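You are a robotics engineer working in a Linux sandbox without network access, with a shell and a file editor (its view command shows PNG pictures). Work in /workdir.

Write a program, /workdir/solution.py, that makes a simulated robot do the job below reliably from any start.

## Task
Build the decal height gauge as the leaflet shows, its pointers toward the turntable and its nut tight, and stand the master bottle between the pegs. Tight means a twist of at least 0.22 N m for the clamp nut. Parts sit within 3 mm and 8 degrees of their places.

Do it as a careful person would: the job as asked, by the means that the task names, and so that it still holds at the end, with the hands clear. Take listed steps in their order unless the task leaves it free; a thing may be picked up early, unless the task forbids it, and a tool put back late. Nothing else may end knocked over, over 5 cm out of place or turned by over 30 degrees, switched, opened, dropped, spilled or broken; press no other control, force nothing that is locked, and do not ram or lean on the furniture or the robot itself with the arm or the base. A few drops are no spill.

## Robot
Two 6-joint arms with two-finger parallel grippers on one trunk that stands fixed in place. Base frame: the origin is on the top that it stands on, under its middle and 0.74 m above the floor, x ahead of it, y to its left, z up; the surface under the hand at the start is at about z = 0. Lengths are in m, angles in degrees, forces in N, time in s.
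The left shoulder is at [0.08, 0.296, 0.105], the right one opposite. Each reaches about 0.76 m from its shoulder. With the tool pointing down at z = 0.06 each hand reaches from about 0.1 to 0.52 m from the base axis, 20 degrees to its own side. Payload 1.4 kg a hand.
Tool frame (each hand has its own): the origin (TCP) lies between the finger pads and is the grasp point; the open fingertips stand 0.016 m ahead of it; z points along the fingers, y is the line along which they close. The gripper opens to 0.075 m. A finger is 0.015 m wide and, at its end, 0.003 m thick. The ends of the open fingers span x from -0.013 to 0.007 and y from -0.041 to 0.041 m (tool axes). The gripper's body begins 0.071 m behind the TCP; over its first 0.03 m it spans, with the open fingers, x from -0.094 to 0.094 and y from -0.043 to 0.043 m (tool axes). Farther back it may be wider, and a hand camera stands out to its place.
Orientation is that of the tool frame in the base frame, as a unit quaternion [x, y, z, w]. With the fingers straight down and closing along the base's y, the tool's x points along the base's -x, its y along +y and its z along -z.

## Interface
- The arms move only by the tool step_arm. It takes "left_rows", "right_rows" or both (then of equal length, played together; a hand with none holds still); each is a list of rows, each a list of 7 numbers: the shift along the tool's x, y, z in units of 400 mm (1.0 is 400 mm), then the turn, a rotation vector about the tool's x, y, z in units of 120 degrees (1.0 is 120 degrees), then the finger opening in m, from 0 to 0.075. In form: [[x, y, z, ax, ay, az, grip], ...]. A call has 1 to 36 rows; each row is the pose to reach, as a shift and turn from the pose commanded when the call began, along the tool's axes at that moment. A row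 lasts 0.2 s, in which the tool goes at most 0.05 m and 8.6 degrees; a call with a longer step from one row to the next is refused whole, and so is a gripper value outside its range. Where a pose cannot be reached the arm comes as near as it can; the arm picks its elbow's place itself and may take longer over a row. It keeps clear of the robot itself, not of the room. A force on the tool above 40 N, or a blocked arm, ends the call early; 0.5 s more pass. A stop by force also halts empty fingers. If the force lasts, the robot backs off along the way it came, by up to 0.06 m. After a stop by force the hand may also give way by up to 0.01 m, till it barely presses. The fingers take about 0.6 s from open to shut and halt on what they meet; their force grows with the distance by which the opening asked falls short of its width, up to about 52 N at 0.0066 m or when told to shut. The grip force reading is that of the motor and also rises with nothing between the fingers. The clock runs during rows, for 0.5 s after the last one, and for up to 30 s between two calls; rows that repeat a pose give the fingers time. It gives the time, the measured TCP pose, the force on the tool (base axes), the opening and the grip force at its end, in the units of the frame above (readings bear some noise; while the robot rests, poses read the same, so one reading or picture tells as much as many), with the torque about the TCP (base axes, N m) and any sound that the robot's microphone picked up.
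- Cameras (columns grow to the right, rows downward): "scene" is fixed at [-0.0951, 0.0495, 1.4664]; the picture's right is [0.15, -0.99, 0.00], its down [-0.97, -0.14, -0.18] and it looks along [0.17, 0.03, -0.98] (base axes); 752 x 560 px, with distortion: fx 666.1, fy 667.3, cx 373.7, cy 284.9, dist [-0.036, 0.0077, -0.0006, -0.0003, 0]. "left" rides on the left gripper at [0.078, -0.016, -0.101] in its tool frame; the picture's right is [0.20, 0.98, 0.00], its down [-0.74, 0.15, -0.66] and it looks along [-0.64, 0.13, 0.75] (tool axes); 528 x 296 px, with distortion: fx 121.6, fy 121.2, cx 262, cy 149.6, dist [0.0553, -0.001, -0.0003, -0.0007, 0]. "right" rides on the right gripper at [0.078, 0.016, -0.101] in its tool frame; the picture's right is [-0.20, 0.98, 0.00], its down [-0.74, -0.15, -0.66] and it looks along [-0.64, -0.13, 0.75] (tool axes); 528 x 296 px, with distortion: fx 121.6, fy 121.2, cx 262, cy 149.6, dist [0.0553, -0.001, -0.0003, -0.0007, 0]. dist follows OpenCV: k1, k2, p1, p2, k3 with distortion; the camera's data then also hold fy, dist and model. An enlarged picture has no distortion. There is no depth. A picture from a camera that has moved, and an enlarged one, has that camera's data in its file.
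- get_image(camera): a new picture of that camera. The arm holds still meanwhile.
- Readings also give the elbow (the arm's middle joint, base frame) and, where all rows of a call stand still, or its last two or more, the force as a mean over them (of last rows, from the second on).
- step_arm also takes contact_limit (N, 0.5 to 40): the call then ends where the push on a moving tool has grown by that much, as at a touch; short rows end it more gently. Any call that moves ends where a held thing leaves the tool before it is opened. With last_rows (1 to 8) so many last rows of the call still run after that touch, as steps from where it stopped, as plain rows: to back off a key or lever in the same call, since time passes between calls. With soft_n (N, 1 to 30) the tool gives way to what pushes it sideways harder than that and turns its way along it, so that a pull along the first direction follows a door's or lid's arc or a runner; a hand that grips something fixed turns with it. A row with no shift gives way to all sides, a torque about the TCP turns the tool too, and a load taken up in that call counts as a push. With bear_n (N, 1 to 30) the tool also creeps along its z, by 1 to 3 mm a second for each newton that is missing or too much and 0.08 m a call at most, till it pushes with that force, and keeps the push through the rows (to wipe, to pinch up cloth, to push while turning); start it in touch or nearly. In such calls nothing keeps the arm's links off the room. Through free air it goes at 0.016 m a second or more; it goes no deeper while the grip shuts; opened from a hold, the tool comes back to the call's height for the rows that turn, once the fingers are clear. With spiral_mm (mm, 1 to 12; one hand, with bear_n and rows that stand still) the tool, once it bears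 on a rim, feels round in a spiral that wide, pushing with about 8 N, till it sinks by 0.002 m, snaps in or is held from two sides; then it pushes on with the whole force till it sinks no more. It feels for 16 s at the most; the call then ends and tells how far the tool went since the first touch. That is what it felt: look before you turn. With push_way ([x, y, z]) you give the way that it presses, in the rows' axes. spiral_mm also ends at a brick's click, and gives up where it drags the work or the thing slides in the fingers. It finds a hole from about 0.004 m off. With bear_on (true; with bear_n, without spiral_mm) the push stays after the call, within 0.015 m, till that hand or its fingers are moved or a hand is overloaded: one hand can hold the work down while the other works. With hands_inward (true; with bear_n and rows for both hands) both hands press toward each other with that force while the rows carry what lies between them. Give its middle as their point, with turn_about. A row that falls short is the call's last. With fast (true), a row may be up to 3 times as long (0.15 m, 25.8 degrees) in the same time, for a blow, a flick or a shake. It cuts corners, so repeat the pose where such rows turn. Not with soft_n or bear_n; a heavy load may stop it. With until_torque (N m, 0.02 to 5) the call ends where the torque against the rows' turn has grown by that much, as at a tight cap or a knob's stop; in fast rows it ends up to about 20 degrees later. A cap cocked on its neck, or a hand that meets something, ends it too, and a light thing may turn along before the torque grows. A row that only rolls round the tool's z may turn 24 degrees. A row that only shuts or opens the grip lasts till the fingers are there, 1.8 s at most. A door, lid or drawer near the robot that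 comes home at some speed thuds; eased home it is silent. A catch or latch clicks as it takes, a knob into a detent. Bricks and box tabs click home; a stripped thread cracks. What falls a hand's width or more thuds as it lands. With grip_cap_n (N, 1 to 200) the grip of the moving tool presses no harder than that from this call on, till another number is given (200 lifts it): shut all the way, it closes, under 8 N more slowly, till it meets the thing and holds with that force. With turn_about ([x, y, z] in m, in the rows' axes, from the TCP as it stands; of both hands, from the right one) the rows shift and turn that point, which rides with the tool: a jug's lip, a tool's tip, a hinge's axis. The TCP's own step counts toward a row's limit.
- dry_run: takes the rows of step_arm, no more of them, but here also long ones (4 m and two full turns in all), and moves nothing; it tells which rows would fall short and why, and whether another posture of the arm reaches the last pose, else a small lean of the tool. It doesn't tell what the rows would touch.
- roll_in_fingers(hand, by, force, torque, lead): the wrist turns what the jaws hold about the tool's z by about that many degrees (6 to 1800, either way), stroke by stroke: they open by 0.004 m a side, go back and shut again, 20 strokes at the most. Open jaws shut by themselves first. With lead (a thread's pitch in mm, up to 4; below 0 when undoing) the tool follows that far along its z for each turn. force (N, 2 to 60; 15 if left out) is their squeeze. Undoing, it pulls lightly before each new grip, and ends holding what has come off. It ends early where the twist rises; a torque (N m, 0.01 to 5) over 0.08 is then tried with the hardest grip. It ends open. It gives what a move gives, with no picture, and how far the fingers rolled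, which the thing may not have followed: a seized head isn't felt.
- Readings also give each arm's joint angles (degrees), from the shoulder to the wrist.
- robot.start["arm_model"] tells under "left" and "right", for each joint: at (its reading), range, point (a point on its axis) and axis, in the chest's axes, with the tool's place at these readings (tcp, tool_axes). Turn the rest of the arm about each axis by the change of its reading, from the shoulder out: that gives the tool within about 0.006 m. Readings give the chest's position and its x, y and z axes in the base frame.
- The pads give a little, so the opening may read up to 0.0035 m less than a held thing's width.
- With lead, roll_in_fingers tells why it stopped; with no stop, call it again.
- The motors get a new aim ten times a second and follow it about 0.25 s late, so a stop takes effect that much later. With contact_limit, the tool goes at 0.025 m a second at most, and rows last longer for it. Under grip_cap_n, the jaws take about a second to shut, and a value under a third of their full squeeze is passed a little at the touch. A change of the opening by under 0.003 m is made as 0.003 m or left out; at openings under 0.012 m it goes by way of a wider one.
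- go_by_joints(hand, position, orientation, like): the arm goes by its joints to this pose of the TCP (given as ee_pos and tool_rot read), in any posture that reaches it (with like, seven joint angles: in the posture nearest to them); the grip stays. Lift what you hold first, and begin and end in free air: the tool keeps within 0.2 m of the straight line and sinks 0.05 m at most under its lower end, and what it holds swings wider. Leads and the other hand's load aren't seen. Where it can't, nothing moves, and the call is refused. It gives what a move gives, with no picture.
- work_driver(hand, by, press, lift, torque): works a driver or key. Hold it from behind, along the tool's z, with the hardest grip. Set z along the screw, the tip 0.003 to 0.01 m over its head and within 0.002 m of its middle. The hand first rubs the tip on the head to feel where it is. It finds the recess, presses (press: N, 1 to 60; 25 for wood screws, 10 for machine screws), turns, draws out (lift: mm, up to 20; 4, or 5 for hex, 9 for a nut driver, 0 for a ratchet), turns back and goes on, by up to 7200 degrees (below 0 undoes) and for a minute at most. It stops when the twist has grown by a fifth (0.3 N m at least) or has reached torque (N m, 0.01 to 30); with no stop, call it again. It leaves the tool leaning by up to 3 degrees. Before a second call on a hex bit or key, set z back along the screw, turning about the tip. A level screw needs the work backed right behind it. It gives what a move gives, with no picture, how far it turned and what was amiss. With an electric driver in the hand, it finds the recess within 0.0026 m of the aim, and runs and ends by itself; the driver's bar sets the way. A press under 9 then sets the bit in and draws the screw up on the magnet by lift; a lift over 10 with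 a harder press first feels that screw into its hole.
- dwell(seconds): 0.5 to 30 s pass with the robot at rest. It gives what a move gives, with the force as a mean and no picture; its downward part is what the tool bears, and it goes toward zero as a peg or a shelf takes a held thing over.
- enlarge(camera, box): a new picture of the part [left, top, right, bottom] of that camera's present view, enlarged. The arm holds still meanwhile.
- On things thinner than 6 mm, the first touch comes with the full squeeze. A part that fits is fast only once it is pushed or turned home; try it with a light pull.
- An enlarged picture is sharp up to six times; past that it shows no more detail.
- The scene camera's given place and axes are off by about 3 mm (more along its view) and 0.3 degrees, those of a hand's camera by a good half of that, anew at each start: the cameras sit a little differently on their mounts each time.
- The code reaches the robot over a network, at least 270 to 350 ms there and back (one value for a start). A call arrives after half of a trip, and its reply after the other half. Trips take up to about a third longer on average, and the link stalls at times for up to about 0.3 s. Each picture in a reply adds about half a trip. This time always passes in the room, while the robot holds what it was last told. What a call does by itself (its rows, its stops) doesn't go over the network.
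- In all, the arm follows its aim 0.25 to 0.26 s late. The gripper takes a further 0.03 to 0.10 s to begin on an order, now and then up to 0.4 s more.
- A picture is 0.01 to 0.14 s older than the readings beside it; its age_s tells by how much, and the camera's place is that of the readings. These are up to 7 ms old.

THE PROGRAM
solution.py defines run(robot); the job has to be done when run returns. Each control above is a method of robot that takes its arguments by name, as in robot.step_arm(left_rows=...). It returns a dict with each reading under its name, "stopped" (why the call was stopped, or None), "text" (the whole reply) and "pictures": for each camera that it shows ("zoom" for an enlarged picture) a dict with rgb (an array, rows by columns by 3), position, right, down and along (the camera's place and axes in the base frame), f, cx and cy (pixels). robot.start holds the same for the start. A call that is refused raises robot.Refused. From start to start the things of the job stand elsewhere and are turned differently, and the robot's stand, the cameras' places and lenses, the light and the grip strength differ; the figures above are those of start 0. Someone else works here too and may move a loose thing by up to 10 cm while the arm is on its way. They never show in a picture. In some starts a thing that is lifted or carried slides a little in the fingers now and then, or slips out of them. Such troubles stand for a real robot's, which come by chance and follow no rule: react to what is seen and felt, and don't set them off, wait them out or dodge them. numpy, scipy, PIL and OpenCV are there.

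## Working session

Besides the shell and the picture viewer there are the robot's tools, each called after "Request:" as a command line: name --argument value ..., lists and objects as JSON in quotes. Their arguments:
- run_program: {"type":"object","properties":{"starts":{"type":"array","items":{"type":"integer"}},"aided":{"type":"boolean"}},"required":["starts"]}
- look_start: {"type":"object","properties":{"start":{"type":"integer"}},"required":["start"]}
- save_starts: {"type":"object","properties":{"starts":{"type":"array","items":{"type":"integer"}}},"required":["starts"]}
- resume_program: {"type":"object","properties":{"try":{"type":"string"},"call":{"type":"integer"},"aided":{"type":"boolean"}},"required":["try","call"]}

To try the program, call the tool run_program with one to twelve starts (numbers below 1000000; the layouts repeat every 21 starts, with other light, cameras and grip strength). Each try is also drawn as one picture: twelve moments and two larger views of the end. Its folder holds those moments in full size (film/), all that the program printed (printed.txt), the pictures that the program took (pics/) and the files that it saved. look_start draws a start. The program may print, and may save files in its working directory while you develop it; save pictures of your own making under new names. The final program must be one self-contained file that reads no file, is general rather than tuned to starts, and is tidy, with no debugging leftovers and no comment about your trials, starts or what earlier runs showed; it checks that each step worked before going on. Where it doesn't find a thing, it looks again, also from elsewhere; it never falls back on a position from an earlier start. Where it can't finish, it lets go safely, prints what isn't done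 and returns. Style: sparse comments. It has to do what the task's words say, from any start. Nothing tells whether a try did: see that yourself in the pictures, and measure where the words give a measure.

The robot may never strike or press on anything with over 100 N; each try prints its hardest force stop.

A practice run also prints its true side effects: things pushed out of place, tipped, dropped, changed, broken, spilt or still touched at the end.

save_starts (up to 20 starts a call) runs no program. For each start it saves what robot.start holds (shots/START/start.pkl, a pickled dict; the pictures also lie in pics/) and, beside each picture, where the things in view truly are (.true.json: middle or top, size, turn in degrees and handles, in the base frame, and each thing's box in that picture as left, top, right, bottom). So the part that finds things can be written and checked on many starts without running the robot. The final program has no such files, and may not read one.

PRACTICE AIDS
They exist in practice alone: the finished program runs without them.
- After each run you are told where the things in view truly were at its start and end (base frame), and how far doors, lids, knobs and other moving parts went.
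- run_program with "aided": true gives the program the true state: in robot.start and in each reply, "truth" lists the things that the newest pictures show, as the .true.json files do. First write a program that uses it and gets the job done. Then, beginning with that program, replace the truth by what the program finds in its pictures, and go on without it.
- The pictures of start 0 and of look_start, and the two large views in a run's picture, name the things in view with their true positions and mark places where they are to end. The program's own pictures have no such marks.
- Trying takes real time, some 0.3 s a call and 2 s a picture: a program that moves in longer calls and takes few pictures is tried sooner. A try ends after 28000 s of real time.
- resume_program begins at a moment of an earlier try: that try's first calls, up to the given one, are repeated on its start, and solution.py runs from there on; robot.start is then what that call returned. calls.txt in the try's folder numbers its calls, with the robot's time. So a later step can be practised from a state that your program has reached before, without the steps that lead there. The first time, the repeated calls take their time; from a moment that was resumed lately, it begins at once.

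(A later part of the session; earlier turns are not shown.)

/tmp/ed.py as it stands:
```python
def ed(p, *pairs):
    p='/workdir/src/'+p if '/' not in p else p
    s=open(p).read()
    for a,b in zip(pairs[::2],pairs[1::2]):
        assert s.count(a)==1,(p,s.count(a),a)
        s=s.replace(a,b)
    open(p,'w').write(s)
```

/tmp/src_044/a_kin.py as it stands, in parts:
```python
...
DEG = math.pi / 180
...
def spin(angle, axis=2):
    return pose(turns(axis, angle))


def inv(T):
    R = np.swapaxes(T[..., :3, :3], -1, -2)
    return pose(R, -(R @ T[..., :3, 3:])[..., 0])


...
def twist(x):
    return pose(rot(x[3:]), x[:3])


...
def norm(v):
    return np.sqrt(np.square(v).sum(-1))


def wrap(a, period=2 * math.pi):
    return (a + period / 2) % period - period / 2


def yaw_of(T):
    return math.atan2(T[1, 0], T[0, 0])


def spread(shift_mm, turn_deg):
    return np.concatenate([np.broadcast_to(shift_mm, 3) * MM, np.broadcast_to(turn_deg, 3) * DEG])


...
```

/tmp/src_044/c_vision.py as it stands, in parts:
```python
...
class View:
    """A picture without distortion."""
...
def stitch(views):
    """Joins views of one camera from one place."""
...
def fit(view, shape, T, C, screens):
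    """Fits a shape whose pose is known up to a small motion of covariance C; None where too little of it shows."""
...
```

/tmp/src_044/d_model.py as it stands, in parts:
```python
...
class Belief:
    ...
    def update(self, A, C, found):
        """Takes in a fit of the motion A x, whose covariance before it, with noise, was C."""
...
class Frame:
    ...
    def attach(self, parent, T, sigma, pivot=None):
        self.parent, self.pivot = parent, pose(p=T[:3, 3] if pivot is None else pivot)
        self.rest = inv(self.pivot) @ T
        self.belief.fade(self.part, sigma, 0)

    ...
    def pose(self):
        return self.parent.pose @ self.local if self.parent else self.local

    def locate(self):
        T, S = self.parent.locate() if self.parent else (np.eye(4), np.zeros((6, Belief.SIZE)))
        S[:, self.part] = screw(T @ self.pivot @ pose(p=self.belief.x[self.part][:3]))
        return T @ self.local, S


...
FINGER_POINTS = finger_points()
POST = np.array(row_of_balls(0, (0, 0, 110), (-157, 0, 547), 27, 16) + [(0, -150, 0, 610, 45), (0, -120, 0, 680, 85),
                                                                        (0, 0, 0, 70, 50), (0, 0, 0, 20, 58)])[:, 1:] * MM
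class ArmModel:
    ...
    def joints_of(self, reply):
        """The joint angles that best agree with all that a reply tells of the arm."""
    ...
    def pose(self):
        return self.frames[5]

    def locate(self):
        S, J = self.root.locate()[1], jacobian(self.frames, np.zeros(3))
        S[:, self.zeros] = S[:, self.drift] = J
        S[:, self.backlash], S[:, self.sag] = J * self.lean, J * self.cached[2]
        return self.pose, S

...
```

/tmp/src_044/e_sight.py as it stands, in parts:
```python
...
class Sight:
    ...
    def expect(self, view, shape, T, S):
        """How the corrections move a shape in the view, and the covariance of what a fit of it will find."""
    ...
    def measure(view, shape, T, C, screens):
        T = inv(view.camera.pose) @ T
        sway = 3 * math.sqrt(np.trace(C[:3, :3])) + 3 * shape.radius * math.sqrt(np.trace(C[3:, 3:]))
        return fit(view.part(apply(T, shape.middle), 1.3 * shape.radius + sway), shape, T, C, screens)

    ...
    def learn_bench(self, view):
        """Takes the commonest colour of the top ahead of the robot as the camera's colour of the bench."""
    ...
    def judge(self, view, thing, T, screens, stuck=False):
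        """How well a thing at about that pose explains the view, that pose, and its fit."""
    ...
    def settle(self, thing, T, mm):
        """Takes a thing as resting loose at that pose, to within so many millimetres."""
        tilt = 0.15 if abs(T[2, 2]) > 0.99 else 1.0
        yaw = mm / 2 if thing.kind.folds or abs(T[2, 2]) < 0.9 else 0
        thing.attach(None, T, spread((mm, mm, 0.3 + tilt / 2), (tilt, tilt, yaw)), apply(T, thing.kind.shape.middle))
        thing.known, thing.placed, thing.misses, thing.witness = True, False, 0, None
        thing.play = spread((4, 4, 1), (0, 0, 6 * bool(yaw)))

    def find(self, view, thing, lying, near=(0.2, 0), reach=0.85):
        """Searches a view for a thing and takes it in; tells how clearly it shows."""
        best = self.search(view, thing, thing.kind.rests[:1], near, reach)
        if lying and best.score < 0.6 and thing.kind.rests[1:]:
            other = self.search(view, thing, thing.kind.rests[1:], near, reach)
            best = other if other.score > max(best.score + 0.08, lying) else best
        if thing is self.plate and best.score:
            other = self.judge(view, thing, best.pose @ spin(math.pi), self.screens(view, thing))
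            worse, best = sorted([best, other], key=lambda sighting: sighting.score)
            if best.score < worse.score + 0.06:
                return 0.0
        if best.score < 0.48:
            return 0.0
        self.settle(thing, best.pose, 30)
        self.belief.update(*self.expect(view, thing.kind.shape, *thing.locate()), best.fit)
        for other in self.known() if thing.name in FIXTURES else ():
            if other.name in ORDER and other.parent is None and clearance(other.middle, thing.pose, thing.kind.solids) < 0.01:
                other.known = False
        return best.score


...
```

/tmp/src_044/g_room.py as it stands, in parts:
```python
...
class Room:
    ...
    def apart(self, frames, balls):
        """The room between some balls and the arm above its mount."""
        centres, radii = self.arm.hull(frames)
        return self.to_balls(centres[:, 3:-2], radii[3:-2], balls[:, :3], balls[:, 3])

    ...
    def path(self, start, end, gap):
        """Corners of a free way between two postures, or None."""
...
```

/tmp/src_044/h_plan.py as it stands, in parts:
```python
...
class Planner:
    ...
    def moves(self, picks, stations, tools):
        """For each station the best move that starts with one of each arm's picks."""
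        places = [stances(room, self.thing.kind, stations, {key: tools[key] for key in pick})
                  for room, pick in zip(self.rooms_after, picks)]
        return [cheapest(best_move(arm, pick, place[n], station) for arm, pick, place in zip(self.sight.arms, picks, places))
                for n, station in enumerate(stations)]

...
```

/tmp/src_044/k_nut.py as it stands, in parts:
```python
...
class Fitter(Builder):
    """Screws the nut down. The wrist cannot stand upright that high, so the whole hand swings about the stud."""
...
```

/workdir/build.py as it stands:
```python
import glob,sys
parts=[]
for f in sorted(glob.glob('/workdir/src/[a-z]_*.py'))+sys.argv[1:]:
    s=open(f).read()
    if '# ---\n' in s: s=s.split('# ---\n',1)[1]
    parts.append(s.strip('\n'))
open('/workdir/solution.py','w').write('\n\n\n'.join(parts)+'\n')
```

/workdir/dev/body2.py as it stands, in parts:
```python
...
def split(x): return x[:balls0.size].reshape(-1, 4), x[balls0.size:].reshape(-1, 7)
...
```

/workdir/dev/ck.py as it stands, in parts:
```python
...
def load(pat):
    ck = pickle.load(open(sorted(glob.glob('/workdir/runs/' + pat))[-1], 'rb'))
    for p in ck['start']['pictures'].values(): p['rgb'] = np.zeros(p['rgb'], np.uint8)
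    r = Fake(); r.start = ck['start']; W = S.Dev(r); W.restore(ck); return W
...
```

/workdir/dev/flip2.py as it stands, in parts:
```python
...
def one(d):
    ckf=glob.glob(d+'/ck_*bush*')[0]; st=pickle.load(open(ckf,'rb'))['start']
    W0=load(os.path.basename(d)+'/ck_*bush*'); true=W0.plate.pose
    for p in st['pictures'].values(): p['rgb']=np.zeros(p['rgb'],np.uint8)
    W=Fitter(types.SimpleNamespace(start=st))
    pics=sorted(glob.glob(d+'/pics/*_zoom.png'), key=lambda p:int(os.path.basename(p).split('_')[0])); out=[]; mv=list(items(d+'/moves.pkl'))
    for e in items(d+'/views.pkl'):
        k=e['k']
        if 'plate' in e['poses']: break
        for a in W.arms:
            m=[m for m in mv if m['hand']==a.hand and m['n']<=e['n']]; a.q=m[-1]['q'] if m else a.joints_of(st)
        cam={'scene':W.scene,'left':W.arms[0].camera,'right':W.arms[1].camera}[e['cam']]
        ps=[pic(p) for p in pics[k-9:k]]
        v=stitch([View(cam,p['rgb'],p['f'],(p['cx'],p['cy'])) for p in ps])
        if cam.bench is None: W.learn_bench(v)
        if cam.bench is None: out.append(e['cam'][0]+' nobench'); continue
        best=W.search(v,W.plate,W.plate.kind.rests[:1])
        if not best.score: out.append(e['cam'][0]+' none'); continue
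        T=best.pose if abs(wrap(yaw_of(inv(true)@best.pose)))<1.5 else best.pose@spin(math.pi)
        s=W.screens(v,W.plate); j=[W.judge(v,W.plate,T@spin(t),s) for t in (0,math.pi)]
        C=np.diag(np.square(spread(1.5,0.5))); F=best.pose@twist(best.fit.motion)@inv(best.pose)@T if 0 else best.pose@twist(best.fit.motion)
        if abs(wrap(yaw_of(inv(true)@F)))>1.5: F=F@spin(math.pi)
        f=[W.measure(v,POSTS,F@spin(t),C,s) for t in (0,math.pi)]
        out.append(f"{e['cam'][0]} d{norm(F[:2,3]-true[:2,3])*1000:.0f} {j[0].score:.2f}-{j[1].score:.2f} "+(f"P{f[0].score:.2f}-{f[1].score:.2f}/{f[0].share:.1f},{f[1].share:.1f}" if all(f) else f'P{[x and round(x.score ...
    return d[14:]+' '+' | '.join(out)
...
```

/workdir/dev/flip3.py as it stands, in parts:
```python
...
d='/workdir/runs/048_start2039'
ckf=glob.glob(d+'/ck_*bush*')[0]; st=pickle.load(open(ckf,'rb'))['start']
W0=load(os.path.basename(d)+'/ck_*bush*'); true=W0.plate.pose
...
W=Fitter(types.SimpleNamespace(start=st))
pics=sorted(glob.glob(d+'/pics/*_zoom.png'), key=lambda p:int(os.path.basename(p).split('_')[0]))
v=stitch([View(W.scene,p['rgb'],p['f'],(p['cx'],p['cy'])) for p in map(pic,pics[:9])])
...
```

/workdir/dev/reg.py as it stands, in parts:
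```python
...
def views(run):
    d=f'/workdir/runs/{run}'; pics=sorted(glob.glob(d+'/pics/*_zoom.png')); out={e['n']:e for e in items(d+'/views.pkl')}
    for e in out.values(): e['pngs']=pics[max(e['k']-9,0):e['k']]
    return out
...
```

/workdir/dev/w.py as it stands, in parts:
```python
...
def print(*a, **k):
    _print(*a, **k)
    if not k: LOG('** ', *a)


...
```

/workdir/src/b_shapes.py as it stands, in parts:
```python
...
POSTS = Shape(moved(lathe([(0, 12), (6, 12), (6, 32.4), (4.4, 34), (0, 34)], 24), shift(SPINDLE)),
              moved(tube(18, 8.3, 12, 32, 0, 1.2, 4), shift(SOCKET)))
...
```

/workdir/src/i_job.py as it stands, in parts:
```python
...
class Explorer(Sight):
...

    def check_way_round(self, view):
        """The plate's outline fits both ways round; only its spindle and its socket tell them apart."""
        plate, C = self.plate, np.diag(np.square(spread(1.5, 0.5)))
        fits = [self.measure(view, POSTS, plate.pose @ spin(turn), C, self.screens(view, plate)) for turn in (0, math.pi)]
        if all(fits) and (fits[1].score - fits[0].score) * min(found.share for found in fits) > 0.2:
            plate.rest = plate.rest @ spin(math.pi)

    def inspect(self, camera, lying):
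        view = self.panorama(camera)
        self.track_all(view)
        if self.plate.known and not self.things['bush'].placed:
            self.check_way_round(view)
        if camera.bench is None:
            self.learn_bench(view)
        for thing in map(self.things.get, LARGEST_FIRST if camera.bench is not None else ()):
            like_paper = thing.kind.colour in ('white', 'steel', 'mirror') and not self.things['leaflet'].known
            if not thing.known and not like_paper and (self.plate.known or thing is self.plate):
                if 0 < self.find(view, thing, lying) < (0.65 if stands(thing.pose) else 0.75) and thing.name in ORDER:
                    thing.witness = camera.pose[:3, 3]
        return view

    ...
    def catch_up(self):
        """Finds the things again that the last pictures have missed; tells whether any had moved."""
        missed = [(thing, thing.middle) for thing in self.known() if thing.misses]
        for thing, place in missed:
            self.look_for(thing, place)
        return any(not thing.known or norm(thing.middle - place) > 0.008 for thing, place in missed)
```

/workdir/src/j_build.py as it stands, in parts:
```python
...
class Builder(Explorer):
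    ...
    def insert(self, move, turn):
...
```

View /tmp/m.png

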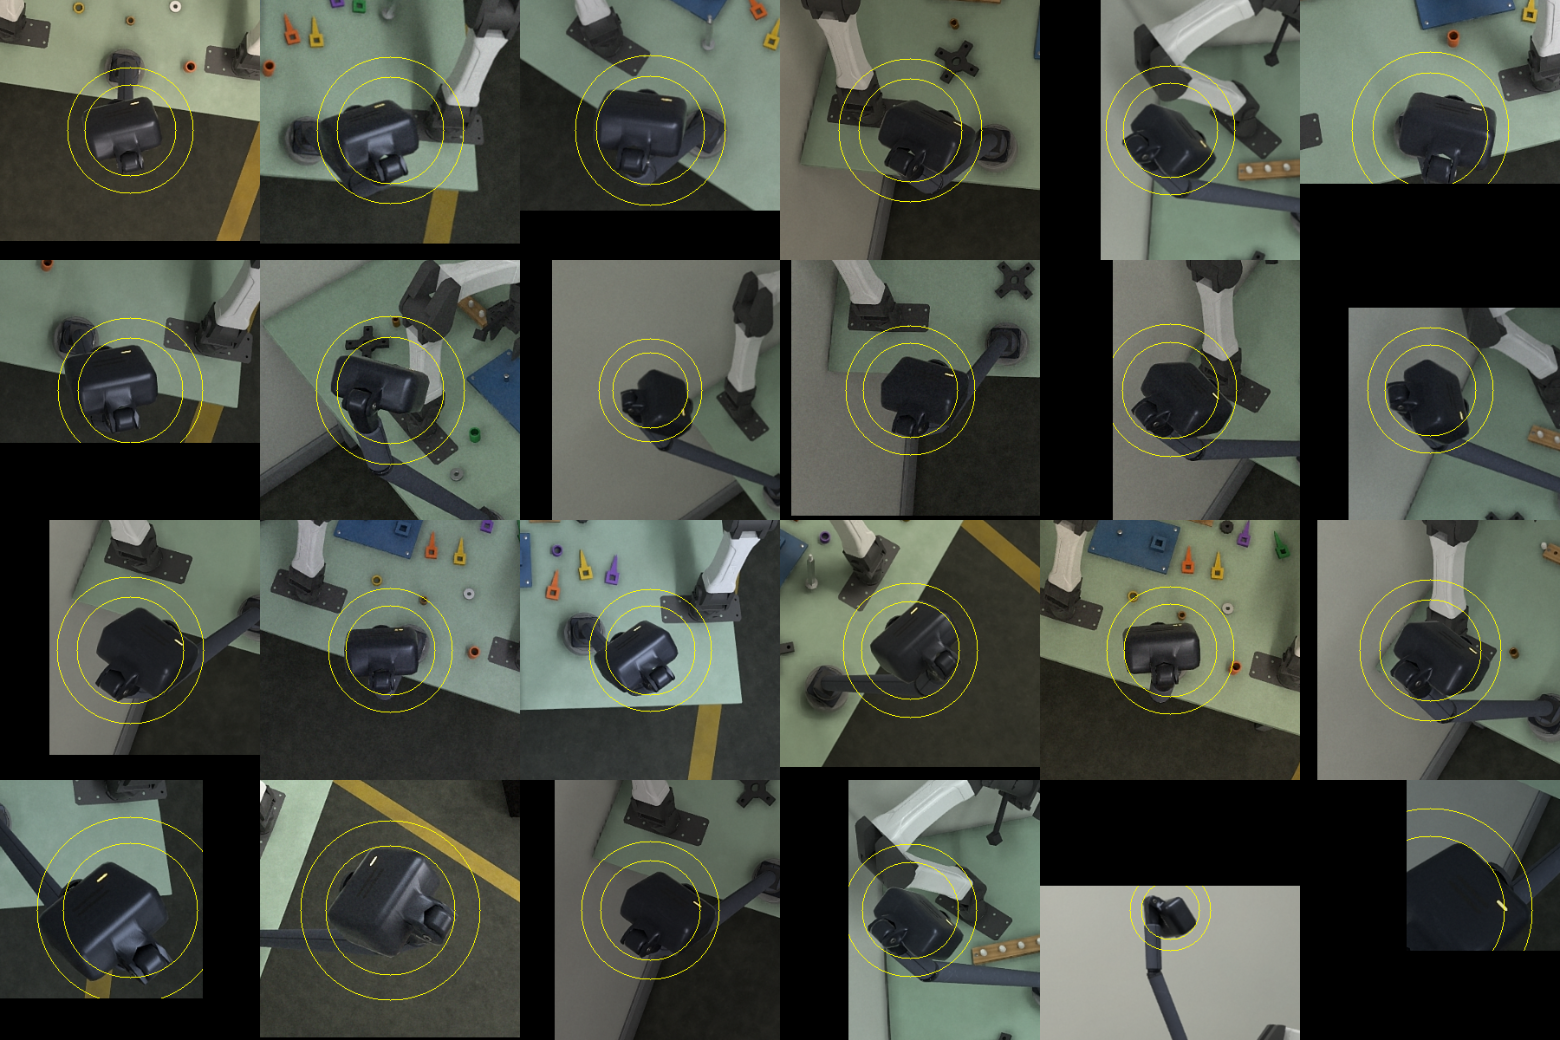

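```bash
cd /workdir; cat > /tmp/e3.py <<'EOF'
import sys; sys.path.insert(0,'/tmp')
from ed import ed
ed('d_model.py', "(0, -120, 0, 680, 85)", "(0, -120, 0, 680, 66)")
ed('i_job.py', """    def check_way_round(self, view):
        \"\"\"The plate's outline fits both ways round; only its spindle and its socket tell them apart.\"\"\"
        plate, C = self.plate, np.diag(np.square(spread(1.5, 0.5)))
        fits = [self.measure(view, POSTS, plate.pose @ spin(turn), C, self.screens(view, plate)) for turn in (0, math.pi)]
        if all(fits) and (fits[1].score - fits[0].score) * min(found.share for found in fits) > 0.2:
            plate.rest = plate.rest @ spin(math.pi)

""", "", """        if self.plate.known and not self.things['bush'].placed:
            self.check_way_round(view)
""", """        if self.plate.known and not self.things['bush'].placed and self.way_round(view, self.plate.pose) < 0:
            self.plate.rest = self.plate.rest @ spin(math.pi)
""")
ed('e_sight.py', """    def find(self, view, thing, lying, near=(0.2, 0), reach=0.85):
""", """    def way_round(self, view, T):
        \"\"\"The plate's outline fits both ways round. 1 if its spindle and socket bear a pose out, -1 if its half turn.\"\"\"
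        C, screens = np.diag(np.square(spread(1.5, 0.5))), self.screens(view, self.plate)
        fits = [self.measure(view, POSTS, T @ spin(turn), C, screens) for turn in (0, math.pi)]
        same, turned = ((found.score - 0.35) * found.share if found else 0.0 for found in fits)
        return np.sign(same - turned) * (abs(same - turned) > 0.2 and max(same, turned) > 0.02)

    def find(self, view, thing, lying, near=(0.2, 0), reach=0.85):
""", """        if thing is self.plate and best.score:
            other = self.judge(view, thing, best.pose @ spin(math.pi), self.screens(view, thing))
            worse, best = sorted([best, other], key=lambda sighting: sighting.score)
            if best.score < worse.score + 0.06:
                return 0.0
        if best.score < 0.48:
            return 0.0
        self.settle(thing, best.pose, 30)
        self.belief.update(*self.expect(view, thing.kind.shape, *thing.locate()), best.fit)
""", """        way = best.score > 0.48 and (thing is not self.plate or self.way_round(view, best.pose @ twist(best.fit.motion)))
        if not way:
            return 0.0
        self.settle(thing, best.pose, 30)
        self.belief.update(*self.expect(view, thing.kind.shape, *thing.locate()), best.fit)
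        if way < 0:
            thing.rest = thing.rest @ spin(math.pi)
""")
EOF
python /tmp/e3.py; python build.py dev/w.py; cd dev; cat > flip4.py <<'EOF'
from ck import *
import json, cv2, types, sys
def pic(path):
    d = json.load(open(path[:-4] + '.json')); d['rgb'] = cv2.imread(path)[..., ::-1].copy(); return d
def items(p):
    with open(p,'rb') as f:
        while True:
            try: yield pickle.load(f)
            except Exception: return
def one(d):
    ckf=glob.glob(d+'/ck_*bush*')[0]; st=pickle.load(open(ckf,'rb'))['start']; n0=int(os.path.basename(ckf).split('_')[1])
    W0=load(os.path.basename(d)+'/ck_*bush*'); true=W0.plate.pose@spin(math.pi*('045_start2039' in d))
    for p in st['pictures'].values(): p['rgb']=np.zeros(p['rgb'],np.uint8)
    pics=sorted(glob.glob(d+'/pics/*_zoom.png'), key=lambda p:int(os.path.basename(p).split('_')[0])); out=[]; mv=list(items(d+'/moves.pkl')); last=0
    for e in items(d+'/views.pkl'):
        k=e['k']; pano=k-last==9; last=k
        if e['n']>n0 or not pano: break
        W=Fitter(types.SimpleNamespace(start=st))
        for a in W.arms:
            m=[m for m in mv if m['hand']==a.hand and m['n']<=e['n']]; a.q=m[-1]['q'] if m else a.joints_of(st)
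        cam={'scene':W.scene,'left':W.arms[0].camera,'right':W.arms[1].camera}[e['cam']]
        v=stitch([View(cam,p['rgb'],p['f'],(p['cx'],p['cy'])) for p in map(pic,pics[k-9:k])])
        W.learn_bench(v)
        if cam.bench is None: out.append(e['cam'][0]+'?'); continue
        s=W.find(v,W.plate,0)
        out.append(e['cam'][0]+(f"{s:.2f} d{norm((W.plate.pose-true)[:2,3])*1000:.0f} y{wrap(yaw_of(inv(true)@W.plate.pose))/DEG:.0f}" if s else '-'))
        if 'plate' in e['poses']:
            par=cam.parent; cam.attach(par, (inv(par.pose) if par else np.eye(4))@e['eye'], np.zeros(6)); W.plate.known=True
            out[-1]+=f" w{W.way_round(v,e['poses']['plate']):.0f}"
    return d[14:]+' '+' | '.join(out)
from multiprocessing import Pool
ds=[d for d in sorted(glob.glob('/workdir/runs/04[258]_*')) if glob.glob(d+'/ck_*bush*')][::-1]
with Pool(2) as p:
    for l in p.imap(one,ds): print(l,flush=True)
EOF
OMP_NUM_THREADS=1 PYTHONPATH=.:$PYTHONPATH timeout 560 python flip4.py
```

```text
048_start2039 s- | l- | r- | s- | l0.52 d25 y-2 | r- | s- | l- | r- | s- | l0.51 d33 y-1 | l0.78 d10 y0 w-1 | r- w1 | l0.71 d1 y-1 w1 | r0.66 d21 y3 w1 | s- w1
045_start2043 s0.67 d2 y-0 | s0.63 d3 y-0 w1 | l0.77 d7 y-1 w1 | r- w1 | l0.75 d15 y-1 w1 | r- w1 | s0.79 d2 y-0 w1
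045_start2042 s0.84 d5 y0 | s0.84 d5 y0 w1 | l0.70 d12 y2 w1 | r- w1 | l0.67 d10 y3 w1 | r- w1
045_start2041 s0.72 d2 y0 | s- w1 | l- w1 | r- w1 | l0.73 d22 y1 w1 | r0.48 d14 y-1 w1 | s0.82 d2 y0 w1
045_start2039 s- | l- | r- | s- | l0.52 d30 y-3 | l0.76 d9 y0 w-1 | r0.77 d4 y3 w-1 | l- w-1 | r- w-1 | s- w-1
045_start2038 s0.80 d3 y0 | s0.81 d3 y0 w1 | l- w1 | r0.79 d2 y1 w1 | l- w1 | r0.78 d19 y3 w1 | s0.81 d3 y0 w1 | l? | r? | s0.76 d3 y0 w1 | l0.75 d2 y-1 w1 | r- w1
045_start2037 s0.83 d6 y-0 | s0.86 d7 y-0 w1 | l0.70 d13 y-0 w1 | r- w1 | l0.78 d15 y0 w1 | r0.70 d7 y1 w1 | s0.87 d7 y-0 w1 | l- w0 | r? | s0.67 d8 y-0 w1 | l- w1 | r- w1
045_start2036 s0.73 d3 y0 | s0.67 d2 y0 w1 | l0.64 d4 y1 w1 | r- w1 | l0.75 d4 y1 w1 | r0.75 d12 y-4 w1 | s0.63 d2 y0 w1 | l- w1 | r- w1 | s0.76 d3 y0 w1 | l? | r- w0 | s0.71 d2 y0 w1 | l0.73 d9 y1 w1 | r0.65 d20 y-1 w1 | s0.77 d3 y0 w1 | l- w1
045_start2035 s0.72 d10 y0 | s0.67 d10 y1 w1 | l0.54 d16 y-2 w1 | r- w1 | l0.61 d23 y-2 w1 | r- w1 | s0.72 d10 y0 w1
045_start2034 s0.74 d4 y0 | s0.74 d3 y0 w1 | l0.69 d4 y4 w1 | r0.49 d20 y-7 w1 | l0.69 d14 y3 w1 | r0.65 d21 y-6 w1 | s0.73 d4 y0 w1 | l- w0 | r? | s0.72 d3 y0 w1 | l- w0 | r? | s- w0 | l- w1 | r- w1 | s0.76 d3 y1 w1 | l- w0 | r- w0
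045_start2033 s0.80 d9 y0 | s0.80 d9 y0 w1 | l- w1 | r0.72 d7 y0 w1 | l0.57 d30 y-0 w1 | r- w1
045_start2032 s0.68 d3 y0 | s0.69 d2 y0 w1 | l- w1 | r- w1 | l0.66 d7 y-1 w1 | r0.71 d14 y-2 w1
042_start2030 s0.77 d5 y0 | s0.77 d5 y0 w1 | l- w1 | r0.70 d18 y3 w1 | l- w1 | r0.66 d14 y3 w1 | s- w1
042_start2029 s0.79 d2 y-0 | s0.80 d2 y-0 w1 | l- w1 | r0.56 d22 y0 w1 | l0.63 d28 y6 w1 | r0.69 d3 y0 w1
042_start2028 s0.79 d6 y-0 | s0.78 d6 y0 w1 | l0.51 d11 y-1 w1 | r0.71 d18 y-3 w1 | l0.85 d4 y-2 w1 | r0.72 d5 y-3 w1
042_start2027 s- | l- | r- | s- | l- | r0.79 d6 y-0 | l0.55 d3 y-1 w1 | r- w1 | l0.67 d7 y-0 w1 | r0.67 d2 y-0 w1 | s- w0 | l0.68 d6 y-1 w1 | r- w0
042_start2026 s0.71 d3 y0 | s- w1 | l0.64 d8 y-0 w1 | r- w1 | l0.76 d11 y-2 w1 | r0.68 d21 y-2 w1 | s0.83 d3 y0 w1 | l? | r- w0
042_start2025 s0.71 d3 y0 | s0.77 d4 y0 w1 | l- w1 | r0.81 d15 y-1 w1 | l- w1 | r0.77 d4 y-0 w1 | s0.73 d5 y0 w1 | l- w0
042_start2023 s0.68 d4 y-0 | s0.65 d4 y-0 w1 | l- w1 | r0.77 d6 y-0 w1 | l- w1 | r0.70 d10 y0 w1
042_start2022 s0.69 d3 y0 | s0.65 d3 y0 w1 | l0.76 d7 y-1 w1 | r- w1 | l0.76 d8 y-2 w1 | r- w1 | s0.76 d2 y0 w1
042_start2021 s0.84 d2 y0 | s0.85 d2 y0 w1 | l0.62 d5 y4 w1 | r0.77 d9 y1 w1 | l0.64 d13 y3 w1 | r- w1
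042_start2020 s0.51 d4 y0 | s- w1 | l0.75 d7 y1 w1 | r- w1 | l- w1 | r0.81 d16 y1 w1 | s0.55 d4 y0 w1 | l0.75 d10 y0 w1 | r0.59 d14 y1 w1 | s- w1 | l- w0
```

```bash
cd /workdir/runs; for d in 0[234]*_start*; do [ -f $d/log.txt ] && awk -v d=$d '/== /{p=$4" "$5} /left the tool/{print d, $1, p; }' $d/log.txt; done; ls -d 0[234]*_start* | wc -l; grep -l DONE 0[234]*_start*/log.txt | wc -l; nproc; uptime
```

```text
025_start7 587 bottle 
027_start10 704 bottle 
027_start10 729 bottle 
028_start108 551 washer 
033_start1004 130 cross 
033_start1039 675 bottle 
033_start1040 298 column 
033_start1049 129 cross 
036_start1019 493 purple pointer
036_start1058 91 bush 
038_start1049 251 bearing 
041_start2008 474 washer 
042_start2023 254 column 
042_start2023 519 washer 
045_start2038 193 cross 
045_start2043 161 bearing 
045_start2043 217 cross 
117
107
2
 21:24:31 up 17:29,  0 users,  load average: 1.25, 0.63, 0.29
```

```bash
cd /workdir/runs; for d in 04[125]_start*; do echo "$d $(grep '\*\*' $d/log.txt | grep -v 'nut tightened\|DONE' | sed 's/.*\*\*  //' | sort | uniq -c | tr -s ' ' | tr '\n' ';' | cut -c1-330)"; done
```

```text
041_start2007 
041_start2008  1 the washer did not come up;
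041_start2009 
041_start2010 
041_start2011  1 the hand met something beside the orange spacer;
041_start2013  2 no free way for the right arm; 2 the left arm was stopped on its way;
041_start2014 
041_start2015 
041_start2016 
041_start2017 
041_start2018 
042_start2020 
042_start2021  1 no free way for the left arm;
042_start2022  1 the column does not go home;
042_start2023  1 the column did not come up; 1 the right arm was stopped on its way;
042_start2025  2 the hand met something beside the washer;
042_start2026  1 Defeat('the peg 2 could not be fitted'); 3 the fingers did not close on the peg 2; 2 the hand met something beside the peg 2; 1 the peg 2 does not go home;
042_start2027  1 no free way for the left arm; 1 the column does not go home;
042_start2028 
042_start2029 
042_start2030 
045_start2032 
045_start2033 
045_start2034  6 no free way for the right arm; 1 the hand met something over the peg 1; 1 the left arm was stopped on its way;
045_start2035 
045_start2036 
045_start2037 
045_start2038  1 the left arm was stopped on its way;
045_start2039  1 Defeat('the bearing could not be fitted'); 16 the bearing does not go home; 1 the bush does not go home;
045_start2041  1 the hand met something over the peg 3;
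045_start2042  1 no free way for the left arm;
045_start2043  1 Defeat('the column is nowhere to be seen'); 1 the column does not go home; 1 the column is not on its seat; 1 the cross did not come up; 1 the left arm was stopped on its way;
```

```bash
cd /workdir/runs; for d in 025_start7 027_start10 033_start1039; do echo "#### $d"; awk '/== bottle/{f=1} f' $d/log.txt | grep -v "glide err\|see " | cut -c1-200 | head -24; done; for d in 04[125]_start*; do awk -v d=$d '/== bottle/{f=1} f&&/pick bottle/{n++} f&&/sink to/{s=$0} END{print d, n, substr(s,14,130)}' $d/log.txt; done
```

```text
#### 025_start7
 575 1320.2 == bottle
 578 1325.1   travel right [  0.2  19.7 -41.8  46.9   0.3  -0.1] 0.0s
 578 1325.1  pick left grip 0 tilt 57 cost 1.2 short 0 
 579 1328.1   travel left [-35.1   2.8   0.4  26.5   2.3  -0.5] 0.0s
 586 1343.9   held gap 33.8 off [-0.8  0.   0.8] [-0.  -0.2 -0. ]
 587 1347.6   !! step_arm stopped in row 11 (left hand): the held thing left the tool; the commanded pose is now the measured one []
 587 1347.6 **  the bottle did not come up
 590 1351.1     found bottle [456.1  35.   -0. ] up 1.0
 593 1357.2   travel left [ 0.3 13.6 -1.9 30.7 -1.5  2.3] 0.0s
 593 1357.2  pick right grip 0 tilt 57 cost 1.3 short 0 
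 594 1360.5   travel right [ 38.1  15.9 -12.9  32.    6.   -1.9] 0.0s
 602 1379.9   held gap 33.9 off [-2.2  0.   2. ] [-0.  -0.4  0. ]
 604 1388.3   travel right [ 42.7 -28.1  14.9  46.6  -9.2   7.6] 0.0s
 623 1424.2   sink to 10.0: from [ 0.6  1.  23.2] [ 0.3 -0.1 -0.1] got [-0.3 -0.6 11.6] [ 0.2 -0.  -0.1] True F [-0.4, -0.7, -4.7]
 624 1427.7   sink to -1.5: from [-0.3 -0.6 11.6] [ 0.2 -0.  -0.1] got [0.3 0.4 0.8] [ 0.1 -0.3  0. ] True F [1.6, -0.4, -5.3]
 628 1432.0 **  DONE
 629 1436.1   travel right [ -0.1  -2.  -19.5  20.1  -1.4   0.3] 0.0s
#### 027_start10
 692 1622.5 == bottle
 693 1622.5   planned in 0.1s
 693 1622.5  pick bottle left grip 0 tilt 51 slant 0 cost 1.1 short 0 
 695 1627.5   travel left [-15.9  21.2 -24.4  39.9   0.9   1.1] 0.0s
 703 1645.9   held gap 33.6 off [-0.4  0.   0.2] [-0. -0.  0.]
 704 1649.6   !! step_arm stopped in row 12 (left hand): the held thing left the tool; the commanded pose is now the measured one []
 704 1649.6 **  the bottle did not come up
 709 1663.1   travel left [ 99.9  27.6 -29.1  17.9  22.2  93.6] 0.0s
 711 1667.0   travel right [  0.1 -17.8 -37.1  56.1 -25.2  45.7] 0.0s
 720 1667.0     found bottle [571.3 159.2   0. ] up 1.0
 720 1667.0   planned in 0.1s
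 721 1674.3   travel right [-11.  -22.9 -13.2  54.9  -3.3   2.2] 0.0s
 721 1674.3  pick bottle left grip 0 tilt 90 slant 0 cost 1.9 short 0 
 722 1682.4   travel left [-15.9   4.9  29.6 -36.7   2.2   1.9] 0.1s
 728 1693.8   held gap 33.6 off [ 0.1 -0.   0.6] [ 0. -0.  0.]
 729 1697.2   !! step_arm stopped in row 14 (left hand): the held thing left the tool; the commanded pose is now the measured one []
 729 1697.2 **  the bottle did not come up
 734 1708.5   travel left [ 86.1  22.3 -39.3  47.3  12.2 -68.4] 0.0s
 736 1712.8   travel right [ -2.6 -17.3 -25.4  20.2  25.9 -31.5] 0.0s
 745 1712.8     found bottle [561.8 159.7   0. ] up 1.0
 745 1712.8   planned in 0.1s
 746 1722.9   travel left [11.1 15.5  0.3 37.7  1.4  1. ] 0.0s
 746 1722.9  pick bottle right grip 0 tilt 90 slant 0 cost 2.2 short 0 
 747 1727.5   travel right [ 41.5  37.3 -16.9 -21.8   2.1   1.3] 0.0s
#### 033_start1039
 663 1580.7 == bottle
 664 1580.7   planned in 0.1s
 664 1580.7  pick bottle left grip 0 tilt 42 slant 0 cost 2.2 short 0 
 666 1587.5   travel left [ 41.3  15.8 -22.5  52.6   3.6  -1.1] 0.0s
 673 1603.6   held gap 33.7 off [0.4 0.  0.8] [-0.  -0.1 -0. ]
 675 1612.0   !! step_arm stopped in row 6 (left hand): the held thing left the tool; the commanded pose is now the measured one []
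 675 1612.0 **  the left arm was stopped on its way
 679 1620.7   travel left [ 68.9  14.3 -19.9  61.9 -30.1 -80.4] 0.0s
 681 1627.0   travel right [ 35.8  23.6 -33.9  48.5  10.7 -83.3] 0.0s
 708 1627.0     found bottle [462.8 534.4  -0. ] up 1.0
 708 1627.0   planned in 0.1s
 709 1647.8   travel right [ -0.6 -14.4 -29.3  31.8  -2.1   0.8] 0.0s
 709 1647.8  pick bottle left grip 0 tilt 35 slant 0 cost 2.7 short 0 
 710 1653.8   travel left [ 31.4  22.6 -34.8  65.3  -0.2   2.2] 0.0s
 713 1653.8   planned in 0.1s
 713 1653.8  pick bottle left grip 0 tilt 35 slant 0 cost 2.6 short 0 
 714 1657.7   travel left [ 28.9  20.  -31.6  64.4   1.4   0.6] 0.0s
 720 1669.6   held gap 33.7 off [-0.4 -0.   0.1] [0. 0. 0.]
 722 1679.2   travel left [ -9.5   6.8 -25.   75.4 -17.8  30.6] 0.0s
 737 1709.2   sink to 10.0: from [-0.3 -1.  19.3] [-0.1  0.1 -0.1] got [-0.9 -0.3  8.3] [-0.1  0.2 -0. ] True F [1.1, 0.4, -4.0]
 738 1712.6   sink to -1.0: from [-0.9 -0.3  8.3] [-0.1  0.2 -0. ] got [-0.2 -0.4  1.1] [ 0.2 -0.  -0.2] True F [-1.5, 0.0, -5.7]
 742 1717.6 **  DONE
 743 1721.8   travel left [  0.4  -4.8 -15.5  68.1   0.3   1.7] 0.0s
041_start2007 1  sink to -1.0: from [-0.6 -1.  10. ] [ 0.1  0.1 -0.2] got [-1.  -1.3  0.6] [ 0.1  0.  -0.2] True F [-0.6, 0.0, -4.7]
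041_start2008 1  sink to -1.0: from [-1.8 -0.1  9.4] [0.1 0.2 0.1] got [-1.7 -1.1  0.4] [-0.2 -0.2 -0.1] True F [-0.2, -0.3, -4.7]
041_start2009 1  sink to -1.0: from [-0.3 -1.2 11. ] [ 0.1 -0.  -0.3] got [-0.7 -0.5  0.3] [-0.2 -0.2  0.1] True F [-0.2, 0.1, -6.2]
041_start2010 1  sink to -1.0: from [-1.6 -1.  10. ] [ 0.  -0.1 -0.2] got [-1.5 -1.   0.7] [-0.  -0.1 -0.3] True F [-0.4, 0.4, -4.3]
041_start2011 1  sink to -1.0: from [-1.2 -0.6  9.6] [-0.1  0.2  0.1] got [ 0.1 -1.5  0.9] [ 0.  -0.3 -0.1] True F [1.4, -0.4, -5.5]
041_start2013 1  sink to -1.0: from [ 0.7 -0.8 10.7] [-0.2 -0.  -0. ] got [ 0.1 -1.5  0.5] [-0.  -0.4 -0.1] True F [-0.7, -0.2, -4.1]
041_start2014 1  sink to -1.0: from [-1.2  0.9  9.2] [0.2 0.  0.1] got [-1.   0.1  0.5] [ 0.  -0.1  0.1] True F [0.5, 0.4, -3.0]
041_start2015 1  sink to -1.0: from [-1.7 -0.1  8.8] [ 0.1  0.3 -0. ] got [-0.4  0.8  0.6] [ 0.1  0.1 -0.1] True F [1.4, -1.3, -2.3]
041_start2016 1  sink to -1.0: from [-0.8 -1.4 10.3] [-0.  -0.  -0.2] got [-2.  -1.5  0.9] [-0.1 -0.2 -0.3] True F [-1.1, 0.6, -5.1]
041_start2017 2  sink to -1.0: from [ 0.2  0.4 10.6] [ 0.  -0.3  0.1] got [1.4 0.3 2.3] [ 0.1 -0.5 -0. ] True F [-0.2, 0.3, -4.5]
041_start2018 1  sink to -1.0: from [-1.   1.3  9.3] [ 0.2 -0.1  0.1] got [1.  0.4 0.7] [-0.  -0.4 -0.1] True F [-0.5, -0.9, -3.7]
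042_start2020 1  sink to -1.0: from [ 0.   0.3 11.8] [0.1 0.1 0. ] got [ 0.2 -0.8  0.2] [-0.1 -0.1 -0.1] True F [-1.2, -0.2, -5.4]
042_start2021 1  sink to -1.0: from [-1.1 -0.2  7.7] [-0.   0.4  0.1] got [-1.3 -0.5  2. ] [-0.2 -0.1  0. ] True F [0.2, 0.9, -3.4]
042_start2022 1  sink to -1.0: from [-3.6  1.1  7.1] [ 0.2  0.8 -0. ] got [-1.8  0.7  1.2] [ 0.  -0.   0.2] True F [0.5, 0.1, -1.1]
042_start2023 1  sink to -1.0: from [-1.2  0.3 11.3] [0.3 0.  0.1] got [ 0.3 -0.8  0.2] [ 0.2 -0.1 -0.3] True F [0.5, -0.8, -5.0]
042_start2025 1  sink to -1.0: from [-0.4 -0.3 10.2] [ 0.   0.1 -0.1] got [-1.1 -1.   0.9] [ 0.1 -0.1 -0.3] True F [-0.2, 0.8, -4.9]
042_start2026  
042_start2027 1  sink to -1.0: from [ 0.7  0.7 10.9] [ 0.1 -0.2 -0. ] got [-0.6  0.4  1.7] [-0.  -0.1  0.2] True F [0.9, 0.6, -3.9]
042_start2028 1  sink to -1.0: from [-1.4  0.1  9.3] [-0.1  0.2  0.1] got [-0.5 -1.6  0.7] [ 0.  -0.1 -0.1] True F [-0.2, -0.2, -5.2]
042_start2029 1  sink to -1.0: from [-1.7 -0.8  8.3] [-0.   0.1  0.1] got [ 0.4 -1.2  1.1] [ 0.  -0.4 -0.2] True F [0.3, 2.4, -4.1]
042_start2030 1  sink to -1.0: from [-0.3  0.8 10.5] [0.2 0.1 0. ] got [-1.4 -0.5  0.9] [ 0.  -0.2 -0. ] True F [-0.5, -0.2, -4.0]
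045_start2032 1  sink to -1.0: from [-1.3 -1.   8.6] [-0.1  0.4  0.1] got [-0.6 -0.8  0.2] [ 0.  -0.  -0.1] True F [-0.1, 0.0, -4.3]
045_start2033 1  sink to -1.0: from [ 0.8 -1.5 11.7] [-0.2 -0.2 -0. ] got [ 0.6 -1.3  1.8] [-0.1 -0.2 -0.2] True F [0.7, 1.5, -3.2]
045_start2034 1  sink to -1.0: from [ 0.9 -1.6 10.1] [-0.3 -0.  -0.1] got [ 0.5 -1.   0.9] [-0.  -0.2 -0.1] True F [0.5, -0.8, -3.8]
045_start2035 1  sink to -1.0: from [-1.  -0.1 10.5] [ 0.1  0.1 -0. ] got [0.3 0.4 1. ] [ 0.  -0.1  0.1] True F [0.0, 0.5, -3.6]
045_start2036 1  sink to -1.0: from [-0.3  0.7 10.3] [ 0.1 -0.   0. ] got [0.2 1.5 0.6] [ 0.1 -0.1  0.1] True F [-1.0, 0.0, -5.7]
045_start2037 1  sink to -1.0: from [-1.8 -0.8  9.6] [ 0.1  0.1 -0.1] got [-1.3 -0.3  0.3] [-0.2 -0.2  0. ] True F [-0.5, 0.1, -5.2]
045_start2038 1  sink to -1.0: from [ 2.1  0.3 11.8] [ 0.2 -0.3 -0.1] got [0.3 0.7 1.2] [ 0.2 -0.2  0. ] True F [-0.8, -0.8, -5.1]
045_start2039  
045_start2041 1  sink to -1.0: from [-1.4  0.3 10.1] [ 0.  -0.1  0.1] got [-1.2 -0.7  0.6] [-0.1 -0.1  0. ] True F [-0.3, 0.6, -4.5]
045_start2042 1  sink to -1.0: from [-2.5  2.   9. ] [ 0.1  0.2 -0. ] got [-1.1  1.4  1.6] [-0.  -0.2 -0. ] True F [-0.4, 0.1, -5.7]
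045_start2043  
```

```bash
cd /workdir; rm -f resume.txt; python build.py dev/w.py; cp -r src /tmp/src_049; grep -n "^STOP" solution.py
```

```text
2478:STOP = None
```

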